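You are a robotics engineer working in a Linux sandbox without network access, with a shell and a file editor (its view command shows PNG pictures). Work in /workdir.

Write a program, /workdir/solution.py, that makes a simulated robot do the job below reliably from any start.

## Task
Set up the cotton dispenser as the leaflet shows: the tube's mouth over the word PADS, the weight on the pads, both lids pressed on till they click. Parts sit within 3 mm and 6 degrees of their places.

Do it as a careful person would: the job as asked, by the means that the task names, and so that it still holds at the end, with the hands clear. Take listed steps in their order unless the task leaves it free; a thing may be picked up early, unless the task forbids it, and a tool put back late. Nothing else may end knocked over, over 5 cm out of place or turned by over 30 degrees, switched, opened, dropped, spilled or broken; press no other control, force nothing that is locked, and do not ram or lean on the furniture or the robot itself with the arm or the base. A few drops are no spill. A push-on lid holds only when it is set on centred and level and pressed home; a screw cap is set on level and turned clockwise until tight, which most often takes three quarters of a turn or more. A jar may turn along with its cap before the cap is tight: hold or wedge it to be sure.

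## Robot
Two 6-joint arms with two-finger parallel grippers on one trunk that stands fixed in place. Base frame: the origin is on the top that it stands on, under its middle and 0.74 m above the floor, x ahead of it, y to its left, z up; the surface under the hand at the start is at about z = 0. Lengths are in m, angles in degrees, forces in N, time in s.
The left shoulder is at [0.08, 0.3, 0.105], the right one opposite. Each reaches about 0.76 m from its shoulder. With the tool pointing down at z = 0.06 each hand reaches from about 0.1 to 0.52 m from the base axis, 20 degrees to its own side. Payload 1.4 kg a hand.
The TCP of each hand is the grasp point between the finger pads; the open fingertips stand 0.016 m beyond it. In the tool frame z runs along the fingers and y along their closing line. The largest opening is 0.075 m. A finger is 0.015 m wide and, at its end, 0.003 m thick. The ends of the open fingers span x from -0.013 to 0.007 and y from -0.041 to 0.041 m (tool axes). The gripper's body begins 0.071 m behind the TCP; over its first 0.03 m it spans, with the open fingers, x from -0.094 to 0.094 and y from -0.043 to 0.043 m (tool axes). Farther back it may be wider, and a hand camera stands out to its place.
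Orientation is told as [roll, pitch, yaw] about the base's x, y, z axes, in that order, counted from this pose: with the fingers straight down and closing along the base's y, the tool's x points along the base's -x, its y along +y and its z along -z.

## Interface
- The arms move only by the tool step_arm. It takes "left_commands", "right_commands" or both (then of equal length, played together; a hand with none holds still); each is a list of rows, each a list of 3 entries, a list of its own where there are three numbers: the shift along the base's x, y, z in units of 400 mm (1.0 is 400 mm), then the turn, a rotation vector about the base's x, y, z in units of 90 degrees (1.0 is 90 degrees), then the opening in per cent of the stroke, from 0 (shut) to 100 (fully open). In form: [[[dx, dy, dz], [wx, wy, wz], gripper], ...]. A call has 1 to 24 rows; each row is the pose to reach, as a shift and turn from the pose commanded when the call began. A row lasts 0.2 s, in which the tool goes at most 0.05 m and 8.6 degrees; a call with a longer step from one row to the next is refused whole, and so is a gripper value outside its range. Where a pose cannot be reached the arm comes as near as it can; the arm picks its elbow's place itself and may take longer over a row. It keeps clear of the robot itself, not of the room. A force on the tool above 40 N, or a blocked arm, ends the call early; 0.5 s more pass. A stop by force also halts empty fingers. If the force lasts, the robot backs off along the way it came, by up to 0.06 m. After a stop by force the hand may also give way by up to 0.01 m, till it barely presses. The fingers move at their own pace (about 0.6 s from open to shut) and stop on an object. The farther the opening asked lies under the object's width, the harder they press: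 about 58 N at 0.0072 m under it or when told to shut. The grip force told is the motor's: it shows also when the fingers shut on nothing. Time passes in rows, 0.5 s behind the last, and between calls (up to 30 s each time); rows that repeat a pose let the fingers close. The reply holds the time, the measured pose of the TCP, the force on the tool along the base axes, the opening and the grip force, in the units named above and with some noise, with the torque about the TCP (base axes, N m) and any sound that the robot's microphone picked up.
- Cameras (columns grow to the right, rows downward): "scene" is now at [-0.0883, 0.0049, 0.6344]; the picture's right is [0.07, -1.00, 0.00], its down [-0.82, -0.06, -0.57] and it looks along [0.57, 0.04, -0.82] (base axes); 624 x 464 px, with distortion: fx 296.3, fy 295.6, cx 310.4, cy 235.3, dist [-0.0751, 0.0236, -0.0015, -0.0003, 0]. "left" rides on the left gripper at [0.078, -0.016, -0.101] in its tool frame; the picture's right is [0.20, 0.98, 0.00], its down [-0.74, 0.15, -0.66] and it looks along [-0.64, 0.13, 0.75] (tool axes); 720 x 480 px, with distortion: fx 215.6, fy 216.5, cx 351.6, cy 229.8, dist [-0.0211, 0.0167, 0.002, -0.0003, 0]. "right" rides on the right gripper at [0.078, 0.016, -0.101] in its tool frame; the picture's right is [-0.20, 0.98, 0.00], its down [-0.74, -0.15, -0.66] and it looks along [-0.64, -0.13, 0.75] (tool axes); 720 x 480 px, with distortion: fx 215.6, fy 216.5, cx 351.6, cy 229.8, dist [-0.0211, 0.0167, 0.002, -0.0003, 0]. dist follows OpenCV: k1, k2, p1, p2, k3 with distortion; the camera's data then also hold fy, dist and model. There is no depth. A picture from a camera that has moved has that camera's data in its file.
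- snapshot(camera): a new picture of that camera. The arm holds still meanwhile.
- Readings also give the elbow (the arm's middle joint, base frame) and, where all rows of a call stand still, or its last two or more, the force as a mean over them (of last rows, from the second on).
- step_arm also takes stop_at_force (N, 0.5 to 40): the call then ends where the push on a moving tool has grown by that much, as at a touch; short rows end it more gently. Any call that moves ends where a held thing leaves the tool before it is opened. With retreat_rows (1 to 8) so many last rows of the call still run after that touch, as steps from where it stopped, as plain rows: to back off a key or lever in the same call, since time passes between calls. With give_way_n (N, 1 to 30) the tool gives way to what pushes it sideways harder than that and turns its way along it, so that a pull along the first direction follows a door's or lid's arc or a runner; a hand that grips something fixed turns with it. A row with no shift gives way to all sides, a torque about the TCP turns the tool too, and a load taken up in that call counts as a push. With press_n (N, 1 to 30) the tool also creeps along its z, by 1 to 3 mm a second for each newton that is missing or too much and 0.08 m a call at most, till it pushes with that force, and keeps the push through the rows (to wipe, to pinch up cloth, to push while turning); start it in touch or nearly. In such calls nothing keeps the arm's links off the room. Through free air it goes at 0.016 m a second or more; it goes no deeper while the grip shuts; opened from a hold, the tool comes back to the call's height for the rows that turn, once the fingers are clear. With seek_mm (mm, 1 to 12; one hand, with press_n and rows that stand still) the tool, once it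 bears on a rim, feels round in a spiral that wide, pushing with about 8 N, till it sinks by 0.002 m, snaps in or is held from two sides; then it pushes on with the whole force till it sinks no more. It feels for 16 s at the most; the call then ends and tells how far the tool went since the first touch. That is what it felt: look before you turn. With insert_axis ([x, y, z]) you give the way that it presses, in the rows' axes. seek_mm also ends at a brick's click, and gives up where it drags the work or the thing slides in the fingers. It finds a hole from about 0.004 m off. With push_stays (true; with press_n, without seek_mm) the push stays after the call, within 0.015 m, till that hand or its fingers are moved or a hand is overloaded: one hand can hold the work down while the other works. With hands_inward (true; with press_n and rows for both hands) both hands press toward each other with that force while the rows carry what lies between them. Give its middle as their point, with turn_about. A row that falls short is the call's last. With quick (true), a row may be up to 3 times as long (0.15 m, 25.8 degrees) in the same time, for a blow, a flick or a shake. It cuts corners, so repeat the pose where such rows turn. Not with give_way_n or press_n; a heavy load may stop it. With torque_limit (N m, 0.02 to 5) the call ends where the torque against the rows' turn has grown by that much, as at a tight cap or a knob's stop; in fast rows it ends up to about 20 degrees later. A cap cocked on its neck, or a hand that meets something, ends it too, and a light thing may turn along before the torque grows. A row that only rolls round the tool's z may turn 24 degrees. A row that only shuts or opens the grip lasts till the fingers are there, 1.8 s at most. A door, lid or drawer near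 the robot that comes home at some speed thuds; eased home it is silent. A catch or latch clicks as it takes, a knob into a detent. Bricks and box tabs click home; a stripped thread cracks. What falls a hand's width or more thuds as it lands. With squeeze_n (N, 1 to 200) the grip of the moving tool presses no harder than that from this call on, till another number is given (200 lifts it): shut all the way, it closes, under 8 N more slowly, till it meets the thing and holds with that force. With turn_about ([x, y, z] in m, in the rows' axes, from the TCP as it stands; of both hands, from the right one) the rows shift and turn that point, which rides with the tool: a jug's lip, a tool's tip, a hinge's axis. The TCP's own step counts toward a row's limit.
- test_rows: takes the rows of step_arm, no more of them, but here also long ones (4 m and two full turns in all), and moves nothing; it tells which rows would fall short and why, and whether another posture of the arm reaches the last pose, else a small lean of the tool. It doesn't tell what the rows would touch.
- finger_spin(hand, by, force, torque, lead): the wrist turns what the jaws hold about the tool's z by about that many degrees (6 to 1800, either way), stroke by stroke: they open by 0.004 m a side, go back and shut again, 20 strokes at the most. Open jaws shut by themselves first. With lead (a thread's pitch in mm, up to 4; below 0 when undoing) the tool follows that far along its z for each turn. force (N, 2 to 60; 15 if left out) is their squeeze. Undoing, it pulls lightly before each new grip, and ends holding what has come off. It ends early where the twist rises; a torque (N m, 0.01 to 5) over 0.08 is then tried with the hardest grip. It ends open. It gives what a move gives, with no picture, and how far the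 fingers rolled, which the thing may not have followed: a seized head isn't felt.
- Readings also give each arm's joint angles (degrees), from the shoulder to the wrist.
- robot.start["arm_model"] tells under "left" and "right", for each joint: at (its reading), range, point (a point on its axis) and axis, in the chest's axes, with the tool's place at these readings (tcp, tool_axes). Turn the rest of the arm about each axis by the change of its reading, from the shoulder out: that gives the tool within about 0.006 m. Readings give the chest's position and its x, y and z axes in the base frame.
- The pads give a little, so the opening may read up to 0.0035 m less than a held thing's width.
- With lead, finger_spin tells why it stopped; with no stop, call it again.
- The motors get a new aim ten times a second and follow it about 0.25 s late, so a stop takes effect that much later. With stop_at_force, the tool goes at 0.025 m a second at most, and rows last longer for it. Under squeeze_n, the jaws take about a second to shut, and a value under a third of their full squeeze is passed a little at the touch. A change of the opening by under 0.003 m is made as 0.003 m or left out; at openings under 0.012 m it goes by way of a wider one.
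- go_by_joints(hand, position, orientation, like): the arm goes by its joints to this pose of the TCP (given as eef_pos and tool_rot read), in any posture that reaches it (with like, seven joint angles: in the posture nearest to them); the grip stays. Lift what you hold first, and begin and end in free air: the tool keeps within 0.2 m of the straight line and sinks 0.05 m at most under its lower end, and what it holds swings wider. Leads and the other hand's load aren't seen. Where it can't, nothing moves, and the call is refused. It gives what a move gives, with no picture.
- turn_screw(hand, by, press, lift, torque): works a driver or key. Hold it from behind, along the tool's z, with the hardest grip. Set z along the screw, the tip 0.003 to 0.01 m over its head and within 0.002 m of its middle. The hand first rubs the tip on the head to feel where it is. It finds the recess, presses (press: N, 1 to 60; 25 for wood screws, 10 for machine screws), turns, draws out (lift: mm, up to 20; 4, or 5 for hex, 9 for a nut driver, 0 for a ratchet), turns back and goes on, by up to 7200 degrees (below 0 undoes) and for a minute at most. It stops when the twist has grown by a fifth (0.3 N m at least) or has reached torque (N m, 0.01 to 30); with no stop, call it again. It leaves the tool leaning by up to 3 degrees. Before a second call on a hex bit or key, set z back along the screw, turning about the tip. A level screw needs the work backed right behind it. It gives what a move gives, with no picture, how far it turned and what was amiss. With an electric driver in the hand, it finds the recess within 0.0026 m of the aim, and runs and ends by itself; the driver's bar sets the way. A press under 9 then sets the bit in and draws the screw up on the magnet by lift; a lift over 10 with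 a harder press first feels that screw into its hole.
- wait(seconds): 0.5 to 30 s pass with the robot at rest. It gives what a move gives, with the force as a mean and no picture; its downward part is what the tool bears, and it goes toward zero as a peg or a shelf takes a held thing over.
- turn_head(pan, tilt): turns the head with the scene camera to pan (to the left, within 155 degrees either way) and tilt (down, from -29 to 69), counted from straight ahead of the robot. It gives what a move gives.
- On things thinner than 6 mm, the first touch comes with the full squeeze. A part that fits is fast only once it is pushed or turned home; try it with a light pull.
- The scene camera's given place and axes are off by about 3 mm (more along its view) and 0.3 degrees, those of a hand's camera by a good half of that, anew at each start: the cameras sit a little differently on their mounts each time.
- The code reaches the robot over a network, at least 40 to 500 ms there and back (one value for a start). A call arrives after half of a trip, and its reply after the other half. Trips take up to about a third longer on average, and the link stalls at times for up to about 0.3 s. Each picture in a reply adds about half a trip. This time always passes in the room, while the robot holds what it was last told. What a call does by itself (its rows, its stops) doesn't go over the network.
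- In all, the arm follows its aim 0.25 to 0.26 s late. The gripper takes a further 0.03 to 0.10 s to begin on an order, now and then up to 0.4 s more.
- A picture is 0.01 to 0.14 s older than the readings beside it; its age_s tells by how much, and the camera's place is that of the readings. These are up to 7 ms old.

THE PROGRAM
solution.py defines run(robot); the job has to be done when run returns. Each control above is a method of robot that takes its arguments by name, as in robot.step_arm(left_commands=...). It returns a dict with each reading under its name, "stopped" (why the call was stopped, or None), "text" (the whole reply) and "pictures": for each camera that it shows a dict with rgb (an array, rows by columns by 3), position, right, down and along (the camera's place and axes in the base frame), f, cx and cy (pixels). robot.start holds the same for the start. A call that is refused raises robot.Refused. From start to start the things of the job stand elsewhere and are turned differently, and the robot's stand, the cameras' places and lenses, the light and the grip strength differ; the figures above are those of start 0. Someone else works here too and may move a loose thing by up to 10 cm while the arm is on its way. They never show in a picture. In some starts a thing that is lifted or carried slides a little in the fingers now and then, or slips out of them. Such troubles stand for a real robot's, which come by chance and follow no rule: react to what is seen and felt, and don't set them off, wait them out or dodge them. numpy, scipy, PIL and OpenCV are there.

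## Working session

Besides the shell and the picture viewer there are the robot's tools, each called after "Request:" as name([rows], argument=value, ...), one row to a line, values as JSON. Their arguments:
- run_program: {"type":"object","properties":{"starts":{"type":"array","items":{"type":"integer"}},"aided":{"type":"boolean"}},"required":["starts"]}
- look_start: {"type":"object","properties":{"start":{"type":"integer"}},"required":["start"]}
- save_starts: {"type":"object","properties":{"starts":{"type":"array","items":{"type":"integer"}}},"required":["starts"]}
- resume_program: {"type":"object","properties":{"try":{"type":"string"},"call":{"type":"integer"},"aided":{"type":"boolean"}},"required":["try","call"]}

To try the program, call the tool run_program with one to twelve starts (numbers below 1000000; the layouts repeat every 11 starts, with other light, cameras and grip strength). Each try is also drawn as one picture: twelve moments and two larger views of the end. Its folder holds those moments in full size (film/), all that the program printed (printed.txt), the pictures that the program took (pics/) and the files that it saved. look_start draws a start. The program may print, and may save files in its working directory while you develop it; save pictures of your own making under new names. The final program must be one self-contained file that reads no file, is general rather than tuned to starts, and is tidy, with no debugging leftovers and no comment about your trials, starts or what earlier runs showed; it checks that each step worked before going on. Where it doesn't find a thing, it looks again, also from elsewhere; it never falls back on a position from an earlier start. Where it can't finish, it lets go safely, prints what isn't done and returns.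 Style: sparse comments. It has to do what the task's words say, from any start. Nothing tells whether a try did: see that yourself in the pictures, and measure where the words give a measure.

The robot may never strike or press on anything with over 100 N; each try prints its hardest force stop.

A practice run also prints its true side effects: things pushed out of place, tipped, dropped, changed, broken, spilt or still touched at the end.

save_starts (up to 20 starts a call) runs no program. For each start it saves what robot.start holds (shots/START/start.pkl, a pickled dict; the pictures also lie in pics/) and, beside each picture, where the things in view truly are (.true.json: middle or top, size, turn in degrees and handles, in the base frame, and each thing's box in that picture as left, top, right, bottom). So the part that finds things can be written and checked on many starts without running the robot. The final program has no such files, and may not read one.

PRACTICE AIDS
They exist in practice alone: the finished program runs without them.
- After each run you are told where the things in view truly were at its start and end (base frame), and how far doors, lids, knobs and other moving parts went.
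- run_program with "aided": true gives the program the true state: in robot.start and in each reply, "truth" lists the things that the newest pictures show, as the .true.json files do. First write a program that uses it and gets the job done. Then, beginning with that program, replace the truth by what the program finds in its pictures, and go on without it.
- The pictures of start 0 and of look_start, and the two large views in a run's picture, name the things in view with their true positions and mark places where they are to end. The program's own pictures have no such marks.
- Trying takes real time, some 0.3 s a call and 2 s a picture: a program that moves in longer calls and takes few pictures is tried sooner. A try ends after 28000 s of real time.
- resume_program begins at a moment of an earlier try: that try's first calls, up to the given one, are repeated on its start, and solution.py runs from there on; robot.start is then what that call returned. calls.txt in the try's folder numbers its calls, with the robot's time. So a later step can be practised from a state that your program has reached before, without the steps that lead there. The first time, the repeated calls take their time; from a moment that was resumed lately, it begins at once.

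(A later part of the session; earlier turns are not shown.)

View /workdir/v/a.png

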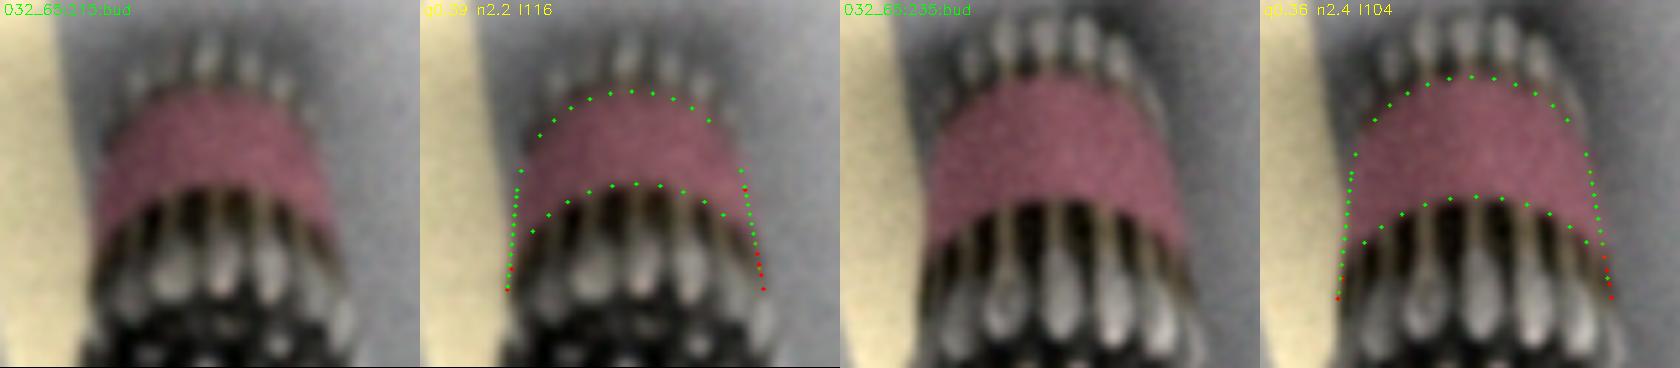

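```bash
cd /workdir && ls src dev && wc -l src/*.py && cat src/c_parts.py
```

```text
dev:
a1.py
a2.py
a3.py
a4.py
a5.py
a6.py
a7.py
audit.py
b1.py
b2.py
b3.py
b4.py
b5.py
ba.pkl
base.py
baseline_031.py
build.sh
cal.py
crops.py
e1.py
e2.py
e3.py
e4.py
e5.py
e6.py
e7.py
ed.py
f1.py
f2.py
f3.py
f4.py
f5.py
f6.py
f7.py
f8.py
fd.py
fd_021.pkl
g1.py
g2.py
g3.py
g4.py
geo.py
h1.py
h2.py
h3.py
h4.py
h5.py
h6.py
l.sh
layer.py
lib0.py
lib1.py
mont.py
o.py
o2.py
o3.py
o4.py
o5.py
o6.py
ov.sh
p1.py
p2.py
p3.py
p4.py
par.py
q1.py
q2.py
q3.py
q4.py
qs.py
rb.py
s1.py
s2.py
s3.py
s4.py
smoke.py
src_030
src_031
two.sh
x1.py
x2.py
x3.py

src:
a_geom.py
b_shape.py
c_parts.py
d_view.py
e_kin.py
f_world.py
g_arm.py
h_sight.py
i_plan.py
j_hands.py
k_scout.py
l_job.py
  110 src/a_geom.py
  119 src/b_shape.py
  130 src/c_parts.py
  228 src/d_view.py
  114 src/e_kin.py
  121 src/f_world.py
  133 src/g_arm.py
  183 src/h_sight.py
  236 src/i_plan.py
   60 src/j_hands.py
  151 src/k_scout.py
  244 src/l_job.py
 1829 total
class Grip:
    """A way to hold a part, given in millimetres and degrees.

    tip: height of the fingertips. width: between the jaws. lean: of the part when it is put down.
    slant, spread: the best angle between the fingers and the part's axis, and its latitude.
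    grasps: tool poses in the part's frame, by slant and yaw, with the finger pads on that axis.
    """

    def __init__(self, tip, width, lean=0, slant=15, spread=20):
        self.tip, self.width, self.lean = tip * MM, width * MM, lean * DEG
        slants = np.r_[-180:-40:10, 50:180:10] * DEG if lean else TILTS
        self.costs = (((np.abs(slants) if lean else slants)[:, None] / DEG - slant) / spread) ** 2
        height = (tip + 6 * np.cos(slants) + 5.5 * np.abs(np.sin(slants))) * MM
        axes = pointing(YAWS, slants[:, None])
        self.grasps = frame(UP * height[:, None, None] - axes[..., 2] * 10 * MM, axes)


class Part:
    """What is known of a part beforehand, given in millimetres, degrees and newtons.

    body: solids for collision checks. period: the turn after which it looks the same, 0 if round.
    home, seat: the part that takes it, and its place there. entry: height of that part's opening.
    play: room to each side there. grips: the usual one, and one to shift it when that won't do.
    shape, aloft, fallen: how it looks on the table, off it, and fallen over by one of the leans.
    """

    def __init__(self, name, shape, body, period, home=None, seat=(0, 0, 0), entry=0,
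                 play=0, squeeze=0, grips=(None,), aloft=None, fallen=None, leans=(90,)):
        self.name, self.shape, self.body, self.period = name, shape, np.array(body) * MM, period * DEG
        self.home, self.seat, self.entry, self.play = home, frame(np.array(seat) * MM), entry * MM, play * MM
        self.squeeze, self.grips, self.grip = squeeze, grips, grips[0]
        self.aloft, self.fallen, self.leans = aloft or shape, fallen or shape, np.array(leans) * DEG
        self.height, self.radius = self.body[:, 3].max(), np.hypot(*self.body[:, :2].T).max()
        self.screen = shape if shape.solids else fallen or Shape().solid(*body[0])
        a = np.arange(8) * np.pi / 4
        around = np.c_[np.cos(a), np.sin(a)]
        self.hull = np.array([(*p, z) for hx, hy, z0, z1 in self.body for z in np.linspace(z0, z1, 3)
                              for p in (around.round() * [hx, hy] if hy else around * hx)])

    def shape_at(self, T, on_table=False):
        if lean_of(T) > 45 * DEG:
            return self.fallen
        return self.shape.on_table() if on_table else self.aloft if T[2, 3] > 8 * MM else self.shape

    def grips_at(self, T):
        return self.grips[1:] if lean_of(T) > 120 * DEG else self.grips if lean_of(T) > 45 * DEG else self.grips[:1]

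    def leaning(self, lean):
        """Its pose on the table at that lean, with its middle over the origin."""
        T = frame(R=spin(0, lean)) @ frame(-UP * self.height / 2)
        return raised(T, -apply(T, self.hull)[:, 2].min())


def block_shape():
    shape = Shape(6).rect(102, 46, 28, TOP, cut=6).rect(102, 46, 0.4, cut=6, weight=0.3).solid(102, 46, 0, 28)
    shape.ring(27.8, 28, BRIGHT, at=(-61.5, -0.4), sign=-1).ring(19.8, 28, BRIGHT, at=(66.25, -0.4), sign=-1)
    shape.rect(24.9, 24.9, 28, BRIGHT, at=(6.4, -0.4), sign=-1)
    for z, out in ((6.1, -1), (22.3, 1)):
        shape.line((-92, -46.2, z), (92, -46.2, z), (0, 0, out), BRIGHT, weight=0.5)
    return shape


def bottle():
    return Shape().ring(18.6, 2.3, TEAL).barrel(18.6, 3, 74, TEAL).solid(18.6, 0, 2.3, 76).cylinder(11.85, 86.8, 106)


def knob():
    return Shape(3, BAMBOO).cylinder(8.7, 15, 27.7, 0.4, 0.5)


def band():
    shape = Shape(3).ring(17, 22.5, PINK, rise=-1).ring(17, 51.7, PINK, rise=1)
    return shape.barrel(17, 22.5, 51.7, PINK).solid(17, 0, 3, 70)


def disc(top):
    shape = Shape(3).ring(22.45, top).solid(22.45, 0, top - 0.25, top).solid(5.5, 0, top, 22)
    return shape.ring(6.6, 23, TOP, weight=0.4).solid(6.6, 0, 22, 23)


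def beaker(walls):
    shape = Shape(5, BRIGHT, 0.27).rect(22.55, 22.55, 88, RIM, 1.8).rect(20.55, 20.55, 6.5, weight=0.5)
    return shape.barrel(4, 5, 84, weight=walls, core=20)


LEAFLETS = [Part('leaflet', Shape(10).rect(210, 148.5, 0, BRIGHT), [(212, 150, -40, 0)], 360) for _ in range(2)]
LEAFLET_STANCE = frame((0, 0, 0.138), spin(0, 58.7 * DEG))
BLOCK = Part('block', block_shape(), [(102, 46, 0, 28)], 360)
TUBE = Part(
    'tube', Shape(proof=0.27).ring(25.4, 118.2, RIM, 2.4).barrel(26.95, 6, 112, BRIGHT, 0.4)
    .ring(24.35, 18.1, BRIGHT, weight=0.4).window(26.95, 43.3, 18.7, 44.6, TRIM, 1.6, 1.3),
    [(27, 0, 0, 118)], 360, BLOCK, (-61.5, -0.4, 14), entry=28, play=0.8, squeeze=30,
    grips=[Grip(94, 54), Grip(18, 54, 90, 120, 40)], fallen=Shape(5, proof=0.42).drum(27, 0, 118), leans=(90, 180))
PADS = Part(
    'pad stack', Shape().cylinder(22.4, 2.3, 65.3, foot=0.7),
    [(22.5, 0, 0, 66)], 0, TUBE, (0, 0, 18), entry=118, play=1.6, squeeze=20,
    grips=[Grip(50, 45), Grip(27, 45, 90, 90)], fallen=Shape(4, BRIGHT).drum(22.4, 0.5, 65.3))
WEIGHT = Part(
    'weight', disc(7.3),
    [(23, 0, 0, 8), (7, 0, 8, 23)], 0, TUBE, (0, 0, 84), entry=118, play=1.3, squeeze=40,
    grips=[Grip(11, 13, spread=12), Grip(0, 45, 45, 90)], aloft=disc(6.6).ring(22.45, 1, FOOT),
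    fallen=Shape(3).ring(22.45, 0).solid(22.45, 0, 0, 0.3), leans=(135,))
ROUND_LID = Part(
    'round lid', knob().cylinder(26.8, 7.9, 15.2).cylinder(23.4, 3, 7.9, 0.4),
    [(27, 0, 0, 15), (8, 0, 15, 28)], 0, TUBE, (0, 0, 110.7), entry=118, play=1.2, squeeze=40,
    grips=[Grip(16.5, 16), Grip(5, 54, 45, 90)], leans=(145,))
JAR = Part(
    'jar', beaker(0.5),
    [(24, 24, 0, 88)], 90, BLOCK, (6.4, -0.4, 14), entry=28, play=0.9, squeeze=30,
    grips=[Grip(64, 48), Grip(16, 48, 90, 120, 40)],
    aloft=beaker(0.3).barrel(1.5, 8, 84, weight=0.3, core=19.8).rect(23.4, 23.4, 1.2, FOOT, cut=4),
    fallen=Shape(5, proof=0.42).box(24, 0, 88), leans=(90, 180))
BUDS = Part(
    'bud sheaf', band(),
    [(18, 0, 0, 73)], 0, JAR, (0, 0, 6), entry=88, play=2.5, squeeze=20,
    grips=[Grip(52, 35), Grip(30, 35, 90, 90)], fallen=band().barrel(17, 3, 13, BRIGHT).barrel(17, 61, 71, BRIGHT))
SQUARE_LID = Part(
    'square lid', knob().rect(23.9, 23.9, 14.9, TOP).rect(23.9, 23.9, 8.2).solid(23.9, 23.9, 8.2, 14.9)
    .rect(20.8, 20.8, 3, weight=0.4).solid(20.8, 20.8, 3, 8.2),
    [(24, 24, 0, 15), (8, 0, 15, 28)], 90, JAR, (0, 0, 80.5), entry=88, play=1.2, squeeze=40,
    grips=[Grip(16.5, 16), Grip(5, 48, 45, 90)], leans=(90, 142))
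TONER = Part(
    'toner', bottle().window(18.7, 68.6, 28, 62.5, TEAL),
    [(19, 0, 0, 84), (12, 0, 84, 106)], 360, BLOCK, (66.25, -0.4, 14), entry=28, play=0.8, squeeze=40,
    grips=[Grip(88, 24), Grip(40, 37, 90, 90)], fallen=bottle())
STEPS = (TUBE, PADS, WEIGHT, ROUND_LID, JAR, BUDS, SQUARE_LID, TONER)
LIDS = (ROUND_LID, SQUARE_LID)
TWO_ENDED = (TUBE, PADS, JAR, BUDS)
```

```bash
cd /workdir && cat src/a_geom.py src/b_shape.py src/d_view.py
```

```text
"""Assembles the cotton dispenser: tube, pads, weight, round lid, jar, buds, square lid, toner.

Edge models of the parts are fitted to the pictures. One Kalman filter holds the parts' poses
together with the errors of arms and cameras, and every grasp and insertion is aimed by it.
Poses are 4x4 matrices in metres; a part's origin is the middle of its foot, its front is -y.
"""
from collections import namedtuple
from contextlib import suppress
from copy import copy
from itertools import combinations, product

import cv2
import numpy as np
from scipy.spatial.transform import Rotation

MM = 1e-3
DEG = np.pi / 180
UP = np.array([0.0, 0.0, 1.0])
DOWN = np.diag([-1.0, 1.0, -1.0])
SIDES = {'left': 1, 'right': -1}
YAWS = np.arange(0, 360, 7.5) * DEG
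TILTS = np.r_[-60:-10:10, -10:66:5] * DEG


class Trouble(Exception):
    """A step did not go as it should."""


# ---------------------------------------------------------------- geometry

def rot(v):
    return cv2.Rodrigues(np.asarray(v, float))[0]


def spin(axis, angle):
    R = np.zeros(np.shape(angle) + (3, 3))
    i, j = (axis + 1) % 3, (axis + 2) % 3
    R[..., axis, axis] = 1
    R[..., i, i] = R[..., j, j] = np.cos(angle)
    R[..., j, i], R[..., i, j] = np.sin(angle), -np.sin(angle)
    return R


def rotvec(R):
    return Rotation.from_matrix(R).as_rotvec()


def frame(p=(0, 0, 0), R=np.eye(3)):
    T = np.zeros(np.broadcast_shapes(np.shape(p)[:-1], np.shape(R)[:-2]) + (4, 4))
    T[..., :3, :3], T[..., :3, 3], T[..., 3, 3] = R, p, 1
    return T


def upright(x, y, z=0.0, yaw=0.0):
    return frame((x, y, z), spin(2, yaw))


def pointing(yaw, tilt):
    """Tool axes with the jaws closing level and the fingers leaning toward yaw by tilt."""
    return spin(2, yaw) @ spin(1, -tilt) @ DOWN


def twist(v):
    return frame(v[:3], rot(v[3:]))


def untwist(T):
    return np.r_[T[:3, 3], rotvec(T[:3, :3])]


def inv(T):
    return frame(-T[:3, :3].T @ T[:3, 3], T[:3, :3].T)


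def adjoint(T):
    A = np.zeros((6, 6))
    A[:3, :3] = A[3:, 3:] = T[:3, :3]
    A[:3, 3:] = np.cross(T[:3, 3], T[:3, :3].T).T
    return A


def apply(T, P):
    return P @ np.swapaxes(T[..., :3, :3], -1, -2) + (T[:3, 3] if T.ndim == 2 else T[..., None, :3, 3])


def raised(T, dz):
    return frame(np.multiply.outer(dz, UP)) @ T


def sigmas(level, height, lean, yaw):
    """Standard deviations of a pose, from millimetres and degrees."""
    return np.array([level * MM, level * MM, height * MM, lean * DEG, lean * DEG, yaw * DEG])


def unit(v):
    return v / np.maximum(np.linalg.norm(v, axis=-1, keepdims=True), 1e-12)


def wrap(a, period=2 * np.pi):
    return (a + period / 2) % period - period / 2


def yaw_of(T):
    return np.arctan2(T[1, 0] - T[0, 1], T[0, 0] + T[1, 1])


def lean_of(T):
    return np.arccos(np.clip(T[2, 2], -1, 1))


# ---------------------------------------------------------------- models of the parts

# Kinds of edge: steps to a brighter, bamboo, pink or teal inside; bright and teal lines; any step;
# the edge of a top face, which is brighter than the wall under it; the near foot of a wall.
BRIGHT, BAMBOO, PINK, TEAL, RIM, TRIM, STEP, TOP, FOOT = range(9)
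MIXES = np.float32([[0.33, 0.34, 0.33], [0.4, 0.5, -0.9], [1.1, -2.6, 1.5], [-1.5, 0.4, 1.1],
                    [0.33, 0.34, 0.33], [-1, 0.4, 0.3]])


class Shape:
    """Edges and opaque solids of a part, given in millimetres.

    skin: the kind of its outline. proof: the quality of fit that shows it to be there.
    """

    def __init__(self, spacing=4.0, skin=STEP, proof=0.45):
        self.spacing, self.skin, self.proof = spacing, skin, proof
        self.rows = np.zeros((0, 12))
        self.barrels = []
        self.solids = []

    @staticmethod
    def _rows(P, along, out, kind, width, weight):
        one = np.ones((len(P), 1))
        return np.hstack([P * MM, along * one * MM, out * one, one * [kind, width * MM, weight]])

    def _line(self, a, b, out, kind, width=0.0, weight=1.0):
        a, b = np.array(a, float), np.array(b, float)
        n = max(1, round(np.linalg.norm(b - a) / self.spacing))
        P = a + np.outer((np.arange(n) + 0.5) / n, b - a)
        return self._rows(P, (b - a) / n, unit(np.array(out, float)), kind, width, weight)

    def line(self, a, b, out, kind=STEP, width=0.0, weight=1.0):
        self.rows = np.vstack([self.rows, self._line(a, b, out, kind, width, weight)])
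        return self

    def ring(self, r, z, kind=STEP, width=0.0, weight=1.0, at=(0, 0), arc=180.0, sign=1, rise=0):
        n = max(6, round(2 * arc * DEG * r / self.spacing))
        a = ((np.arange(n) + 0.5) / n * 2 - 1) * arc * DEG
        out = np.c_[np.sin(a), -np.cos(a), 0 * a]
        along = np.cross(UP, out) * 2 * arc * DEG * r / n
        rows = self._rows(out * r + [*at, z], along, UP * rise if rise else out * sign, kind, width, weight)
        self.rows = np.vstack([self.rows, rows])
        return self

    def rect(self, hx, hy, z, kind=STEP, width=0.0, weight=1.0, at=(0, 0), cut=1.0, sign=1):
        c = np.array([*at, z])
        for s in (-1, 1):
            self.line(c + [cut - hx, s * hy, 0], c + [hx - cut, s * hy, 0], (0, s * sign, 0), kind, width, weight)
            self.line(c + [s * hx, cut - hy, 0], c + [s * hx, hy - cut, 0], (s * sign, 0, 0), kind, width, weight)
        return self

    def window(self, r, arc, z0, z1, kind, width=0.0, weight=1.0):
        for s, z in ((1, z0), (-1, z1)):
            x, y = s * r * np.sin(arc * DEG), -r * np.cos(arc * DEG)
            self.line((x, y, z0 + 1), (x, y, z1 - 1), (s * y, -s * x, 0), kind, width, weight)
            self.ring(r, z, kind, width, weight, arc=arc - 2, rise=s)
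        return self

    def barrel(self, r, z0, z1, kind=STEP, weight=1.0, core=0.0):
        """An upright wall at the distance r round a square of half-width core."""
        self.barrels.append((r, z0, z1, kind, weight, np.array(list(product((-core, core), repeat=2)))))
        return self

    def solid(self, hx, hy, z0, z1):
        """A box, or a cylinder of radius hx where hy is 0."""
        self.solids.append(np.array([hx, hy, z0, z1]) * MM)
        return self

    def cylinder(self, r, z0, z1, weight=1.0, foot=1.0):
        if foot:
            self.ring(r, z0, weight=weight * foot)
        return self.ring(r, z1, TOP, weight=weight).barrel(r, z0, z1, weight=weight).solid(r, 0, z0, z1)

    def drum(self, r, z0, z1):
        return self.ring(r, z0).ring(r, z1).barrel(r, z0, z1).solid(r, 0, z0, z1)

    def box(self, h, z0, z1):
        for x, y in product((-h, h), repeat=2):
            self.line((x, y, z0 + 1), (x, y, z1 - 1), (x, y, 0))
        return self.rect(h, h, z0).rect(h, h, z1).solid(h, h, z0, z1)

    def on_table(self):
        """The same shape where it is sure to be brighter than its own shadow."""
        shape = copy(self)
        shape.skin = BRIGHT if self.skin == STEP else self.skin
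        return shape

    def edges(self, eye):
        """All edge samples, with the outlines of the upright walls as seen from eye."""
        rows = [self.rows]
        for r, z0, z1, kind, weight, corners in self.barrels:
            x, y = (eye[:2] / MM - corners).T
            for s in (-1, 1) if np.hypot(x, y).min() > 1.5 * r else ():
                a = np.arctan2(y, x) + s * np.arccos(r / np.hypot(x, y))
                k = np.argmin(s * wrap(a - np.arctan2(eye[1], eye[0])))
                out = np.array([np.cos(a[k]), np.sin(a[k])])
                end = corners[k] + r * out
                rows.append(self._line((*end, z0), (*end, z1), (*out, 0), kind, 0, weight))
        return np.vstack(rows)

    def hides(self, eye, P, shrink=0.0, reach=1.0):
        """Which rays from eye through the points P meet a solid before reach."""
        d = P - eye
        d = np.where(np.abs(d) < 1e-9, 1e-9, d)
        hit = np.zeros(len(P), bool)
        for hx, hy, z0, z1 in self.solids:
            spans = [(np.array([[z0 + shrink], [z1 - shrink]]) - eye[2]) / d[:, 2]]
            if hy:
                spans += [(np.array([[shrink - h], [h - shrink]]) - eye[i]) / d[:, i] for i, h in enumerate((hx, hy))]
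            else:
                a, b = (d[:, :2] ** 2).sum(1), d[:, :2] @ eye[:2]
                root = np.sqrt(np.maximum(b * b - a * (eye[:2] @ eye[:2] - (hx - shrink) ** 2), 0))
                spans.append(np.array([-b - root, -b + root]) / a)
            spans = np.array(spans)
            hit |= np.maximum(spans.min(1).max(0), 0) < np.minimum(spans.max(1).min(0), reach)
        return hit


# ---------------------------------------------------------------- fitting models to pictures

Fit = namedtuple('Fit', 'pose info pull count quality strain')


class View:
    """One picture, and the fitting of edge models to it."""

    def __init__(self, name, picture):
        self.name = name
        rgb = np.asarray(picture['rgb'], np.float32)
        self.size = np.array(rgb.shape[1::-1])
        self.focal = np.array([picture['f'], picture.get('fy', picture['f'])])
        self.centre = np.array([picture['cx'], picture['cy']])
        self.dist = np.array(picture.get('dist', np.zeros(5)), float)
        axes = np.c_[picture['right'], picture['down'], picture['along']]
        self.told = frame(picture['position'], Rotation.from_matrix(axes).as_matrix())
        grey = rgb.mean(2) + 1
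        lit = grey > np.percentile(grey, 35)
        self.level = float(np.median(grey[lit]))
        self.rgb = cv2.GaussianBlur(rgb / np.median(rgb[lit] / grey[lit, None], 0), (0, 0), 0.6)
        grey = self.rgb.mean(2)
        self.noise = max(0.5, 1.48 * float(np.median(np.abs(grey[:, 2:] - grey[:, :-2])[lit[:, 2:]])))
        self.covered, self.stale = np.zeros((2, *grey.shape), np.uint8)

    def compare(self, earlier):
        """Marks as stale where no edge has come or gone since an earlier picture from the same place."""
        if np.allclose(self.told, earlier.told, atol=1e-3):
            change = self.rgb - earlier.rgb * np.median((self.rgb + 1) / (earlier.rgb + 1))
            change = np.abs(cv2.GaussianBlur(change, (0, 0), 1.5) - cv2.GaussianBlur(change, (0, 0), 5)).max(2)
            self.stale |= cv2.erode(np.uint8(change < 5 * np.median(change)), np.ones((11, 11)))

    def project(self, P):
        z = np.maximum(P[..., 2], 1e-3)
        x, y = np.clip(P[..., 0] / z, -4, 4), np.clip(P[..., 1] / z, -4, 4)
        k1, k2, p1, p2, k3 = self.dist
        r2 = x * x + y * y
        k = 1 + r2 * (k1 + r2 * (k2 + r2 * k3))
        u = x * k + 2 * p1 * x * y + p2 * (r2 + 2 * x * x)
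        v = y * k + 2 * p2 * x * y + p1 * (r2 + 2 * y * y)
        return np.stack([u, v], -1) * self.focal + self.centre

    def sample(self, uv, image=None):
        image = self.rgb if image is None else image
        flat = uv.reshape(-1, 2).astype(np.float32)
        n = len(flat)
        grid = np.pad(flat, ((0, -n % 1024), (0, 0))).reshape(-1, 1024, 2)
        out = cv2.remap(image, grid, None, cv2.INTER_LINEAR, borderMode=cv2.BORDER_REPLICATE)
        return out.reshape((-1,) + image.shape[2:])[:n].reshape(uv.shape[:-1] + image.shape[2:])

    def shows(self, P, uv, masked=True):
        seen = (P[..., 2] > 0.015) & (uv > 4).all(-1) & (uv < self.size - 5).all(-1)
        return seen & (self.sample(uv, self.covered) == 0) if masked else seen

    def cover(self, P, margin=2):
        """Marks the hull of the points P (camera frame) as hidden."""
        if len(P) and P[:, 2].min() > 0.005:
            hull = cv2.convexHull(np.clip(self.project(P), -4000, 4000).round().astype(np.int32))
            cv2.fillConvexPoly(self.covered, hull, 255)
            cv2.polylines(self.covered, [hull], True, 255, 2 * margin)

    def outline(self, shape, M, screens=(), masked=True, framed=True):
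        """The edge samples of a shape at pose M (camera frame) that this picture can show."""
        eye = inv(M)[:3, 3]
        E = shape.edges(eye)
        P = apply(M, E[:, :3])
        seen = ~shape.hides(eye, E[:, :3], 0.1 * MM) & (self.shows(P, self.project(P), masked) | (not framed))
        for other, pose in screens:
            back = inv(pose)
            seen &= ~other.hides(back[:3, 3], apply(back, P), -0.7 * MM, 0.98)
        ray = unit(E[:, :3] - eye)
        across = np.cross(ray, unit(E[:, 3:6]))
        seen &= (np.linalg.norm(across, axis=1) > 0.2) & ((E[:, 9] != RIM) | (ray[:, 2] < -0.17))
        seen &= (E[:, 9] != FOOT) | ((ray * E[:, 6:9]).sum(1) < 0)
        pixel = unit(across) * (P[:, 2] ** 2 / np.linalg.norm(P, axis=1) / self.focal[0])[:, None]
        inner, crowded = np.ones(len(E), bool), np.zeros(len(E), bool)
        for s in (-1, 1):  # an inner edge right beside the outline can't be told from it
            near, far = (shape.hides(eye, E[:, :3] + s * k * pixel, reach=9) for k in (0.5, 3.0))
            crowded |= near & ~far
            inner &= near
        E[~inner & (E[:, 9] >= STEP), 9] = shape.skin
        E[E[:, 9] == TOP, 9] = BRIGHT
        return E[seen & ~(inner & crowded)]

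    def trace(self, E, M):
        """Pixels, tangents, outward normals, line widths, and pixel motion per twist of the part."""
        R = M[:3, :3]
        P = apply(M, E[:, :3])
        uv = self.project(P)
        D = np.stack([self.project(P + 1e-5 * R[:, i]) - uv for i in range(3)], 2) / 1e-5
        along = np.einsum('nij,nj->ni', D, E[:, 3:6])
        normal = unit(along[:, ::-1] * [1, -1])
        out = np.einsum('ni,nij,nj->n', normal, D, E[:, 6:9])
        normal *= np.where(out < 0, -1, 1)[:, None]
        gain = np.linalg.norm(np.einsum('ni,nij->nj', normal, D), axis=1)
        width = E[:, 10] * np.where(E[:, 9] == RIM, np.abs(out), gain)
        return uv, along, normal, width, np.concatenate([D, np.cross(E[:, None, :3], D)], 2)

    def contrast(self, kind, at, normal, width, along=None, image=None, reach=1.0):
        """Edge strength, in units of noise, at pixels at[sample, trial]."""
        out = np.zeros(at.shape[:2], np.float32)
        for k in np.unique(kind).astype(int):
            i = kind == k
            n = normal[i] if normal.ndim == 3 else normal[i, None]
            taps = [0] if along is None else [t * along[i, None] for t in (-0.4, -0.2, 0, 0.2, 0.4)]

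            def colour(offset):
                return sum(self.sample(at[i] + offset * n + t, image) for t in taps) / len(taps)

            if k == STEP:
                d = colour(-reach) - colour(reach)
                grey = d @ MIXES[BRIGHT]
                out[i] = np.sqrt(np.maximum(2 * (d * d) @ MIXES[BRIGHT] - grey ** 2, 0))
            elif k < RIM:
                out[i] = (colour(-reach) - colour(reach)) @ MIXES[k]
            else:
                mix = MIXES[k]
                w = width[i].reshape(i.sum(), -1, 1)
                middle = (colour(w / 4) + colour(-w / 4)) @ mix / 2
                a, b = (middle - colour(s * (w / 2 + 1.3 * reach)) @ mix for s in (-1, 1))
                out[i] = (a * b > 0) * ((a + b) / 2 - 0.25 * np.sign(a) * np.abs(a - b))
        return out / self.noise

    def match(self, E, M, reach):
        """For each sample: offset to the likeliest edge along its normal, trust in it, Jacobian."""
        uv, along, normal, width, J = self.trace(E, M)
        d = np.arange(-reach - 0.5, reach + 0.6, 0.5)
        c = self.contrast(E[:, 9], uv[:, None] + d[:, None] * normal[:, None], normal, width, along).clip(0)
        mid = c[:, 1:-1]
        peak = (mid >= c[:, :-2]) & (mid > c[:, 2:])
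        merit = peak * mid / (mid + 8) * np.exp(-0.5 * (d[1:-1] / (0.7 * reach)) ** 2)
        i, k = np.arange(len(E)), merit.argmax(1) + 1
        a, b, e = c[i, k - 1], c[i, k], c[i, k + 1]
        offset = d[k] + 0.25 * np.clip((a - e) / np.minimum(a - 2 * b + e, -1e-6), -1, 1)
        trust = (merit.max(1) > 0) * b ** 3 / (b ** 3 + 2.2 ** 3)
        return offset, trust, np.einsum('ni,nij->nj', normal, J)

    def refine(self, shape, M0, prior, start, screens=(), masked=True, reaches=(4, 3, 2, 2)):
        """Pulls the pose onto the nearest edges. Gives a Fit, or None where too little shows."""
        stiff, M = np.linalg.inv(prior), start
        for reach in reaches:
            E = self.outline(shape, M, screens, masked)
            if len(E) < 12:
                return None
            offset, trust, J = self.match(E, M, reach)
            away, step = untwist(inv(M0) @ M), np.zeros(6)
            for scale in np.geomspace(reach * 0.7, max(0.45, reach * 0.2), 5):
                agree = trust / (1 + ((offset - J @ step) / scale / 1.5) ** 2) ** 2
                w = agree * E[:, 11] / 0.6 ** 2
                step = np.linalg.solve(J.T * w @ J + stiff, J.T @ (w * offset) - stiff @ away)
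            M = M @ twist(step)
        w *= min(1.0, 250 / max(w.sum(), 1e-6))
        away, info = untwist(inv(M0) @ M), J.T * w @ J
        return Fit(M, info, info @ away + J.T @ (w * (offset - J @ step)), len(E),
                   float(agree @ E[:, 11] / E[:, 11].sum()), float(away @ stiff @ away))

    def fit(self, shape, M, prior, screens=(), masked=True):
        """Best pose near M, where prior is the covariance of M's error as a twist of the part."""
        E = self.outline(shape, M, screens, masked)
        if len(E) < 12:
            return None
        E = E[::len(E) // 130 + 1]
        uv, _, normal, width, J = self.trace(E, M)
        shift = J.mean(0)
        spread = shift @ prior @ shift.T
        span = np.minimum(3.2 * np.sqrt(np.diag(spread)), 60)
        starts = [M]
        if span.max() > 3:
            pitch = max(1.0, span.max() / 25)
            grid = np.stack(np.meshgrid(*(np.arange(-s, s + pitch, pitch) for s in span)), -1).reshape(-1, 2)
            pull = grid @ np.linalg.inv(spread)
            cost = (pull * grid).sum(1)
            grid, steps, cost = grid[cost < 12], pull[cost < 12] @ shift @ prior, cost[cost < 12]
            at = uv[:, None] + np.einsum('nij,kj->nki', J, steps)
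            c = self.contrast(E[:, 9], at, normal, width, image=cv2.GaussianBlur(self.rgb, (0, 0), 1.1), reach=1.6)
            score = E[:, 11] @ (c / (np.abs(c) + 3)) / E[:, 11].sum() - 0.003 * cost
            for _ in range(3):
                if len(score) and score.max() > 0:
                    k = score.argmax()
                    starts.append(M @ twist(steps[k]))
                    score[np.linalg.norm(grid - grid[k], axis=1) < 4] = 0
        fits = [self.refine(shape, M, prior, s, screens, masked, (5, 4, 3) if span.max() > 12 else (3,)) for s in starts]
        fits = [self.refine(shape, M, prior, f.pose, screens, masked, (2,)) for f in fits if f]
        best = max(filter(None, fits), key=lambda f: f.quality - 0.003 * f.strain, default=None)
        return best and self.refine(shape, M, prior, best.pose, screens, masked, (3, 2, 2))

    def support(self, shape, M, par=0.0):
        """Summed edge strength along the outline; each sample scores from -1 to 1, less par."""
        E = self.outline(shape, M)
        if not len(E):
            return 0.0
        uv, along, normal, width, _ = self.trace(E, M)
        c = self.contrast(E[:, 9], uv[:, None], normal, width, along)[:, 0]
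        return E[:, 11] @ (c / (np.abs(c) + 2) - par)

    def scan(self, part, camera, stances, area):
        """Poses of a part that rests, in one of the stances, within a table area; the likeliest first."""
        back, tile, found = inv(camera), 0.16 * camera[2, 3], []
        extent = np.ptp(part.shape.rows[:, :3], axis=0).max()
        blurred = {}
        for x in np.arange(area[0][0] + tile / 2, area[1][0] + tile / 2, tile):
            for y in np.arange(area[0][1] + tile / 2, area[1][1] + tile / 2, tile):
                middle = apply(back, np.array([x, y, 0.03]))
                if middle[2] < 0.06 or (np.abs(self.project(middle) - self.centre) > 0.55 * self.size).any():
                    continue
                pixel = middle[2] / self.focal[0]
                blur = int(np.clip(extent / pixel / 45 + 0.5, 1, 3))
                if blur not in blurred:
                    blurred[blur] = cv2.GaussianBlur(self.rgb, (0, 0), 0.7 * blur)
                n = int(tile / (1.4 * blur * pixel)) + 1
                shifts = np.array([(i, j, 0) for i in range(n) for j in range(n)]) / n * tile - [tile / 2, tile / 2, 0]
                shifts = shifts[(shifts[:, :2] + [x, y] < area[1] + MM).all(1)]
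                for stance in stances:
                    T = frame((x, y, 0)) @ stance
                    E = self.outline(part.shape_at(T, True), back @ T, framed=False)
                    if len(E) < 12:
                        continue
                    E = E[::len(E) // 60 + 1]
                    _, _, normal, width, _ = self.trace(E, back @ T)
                    P = apply(back, apply(T, E[:, :3])[:, None] + shifts).astype(np.float32)
                    at = self.project(P)
                    c = self.contrast(E[:, 9], at, normal, width, image=blurred[blur], reach=blur)
                    w = E[:, 11:] * self.shows(P, at)
                    score = (w * c / (np.abs(c) + 2)).sum(0) / np.maximum(w.sum(0), 0.7 * E[:, 11].sum())
                    found.append((score.max(), frame(shifts[score.argmax()]) @ T))
        return [T for _, T in sorted(found, key=lambda f: -f[0])]
```

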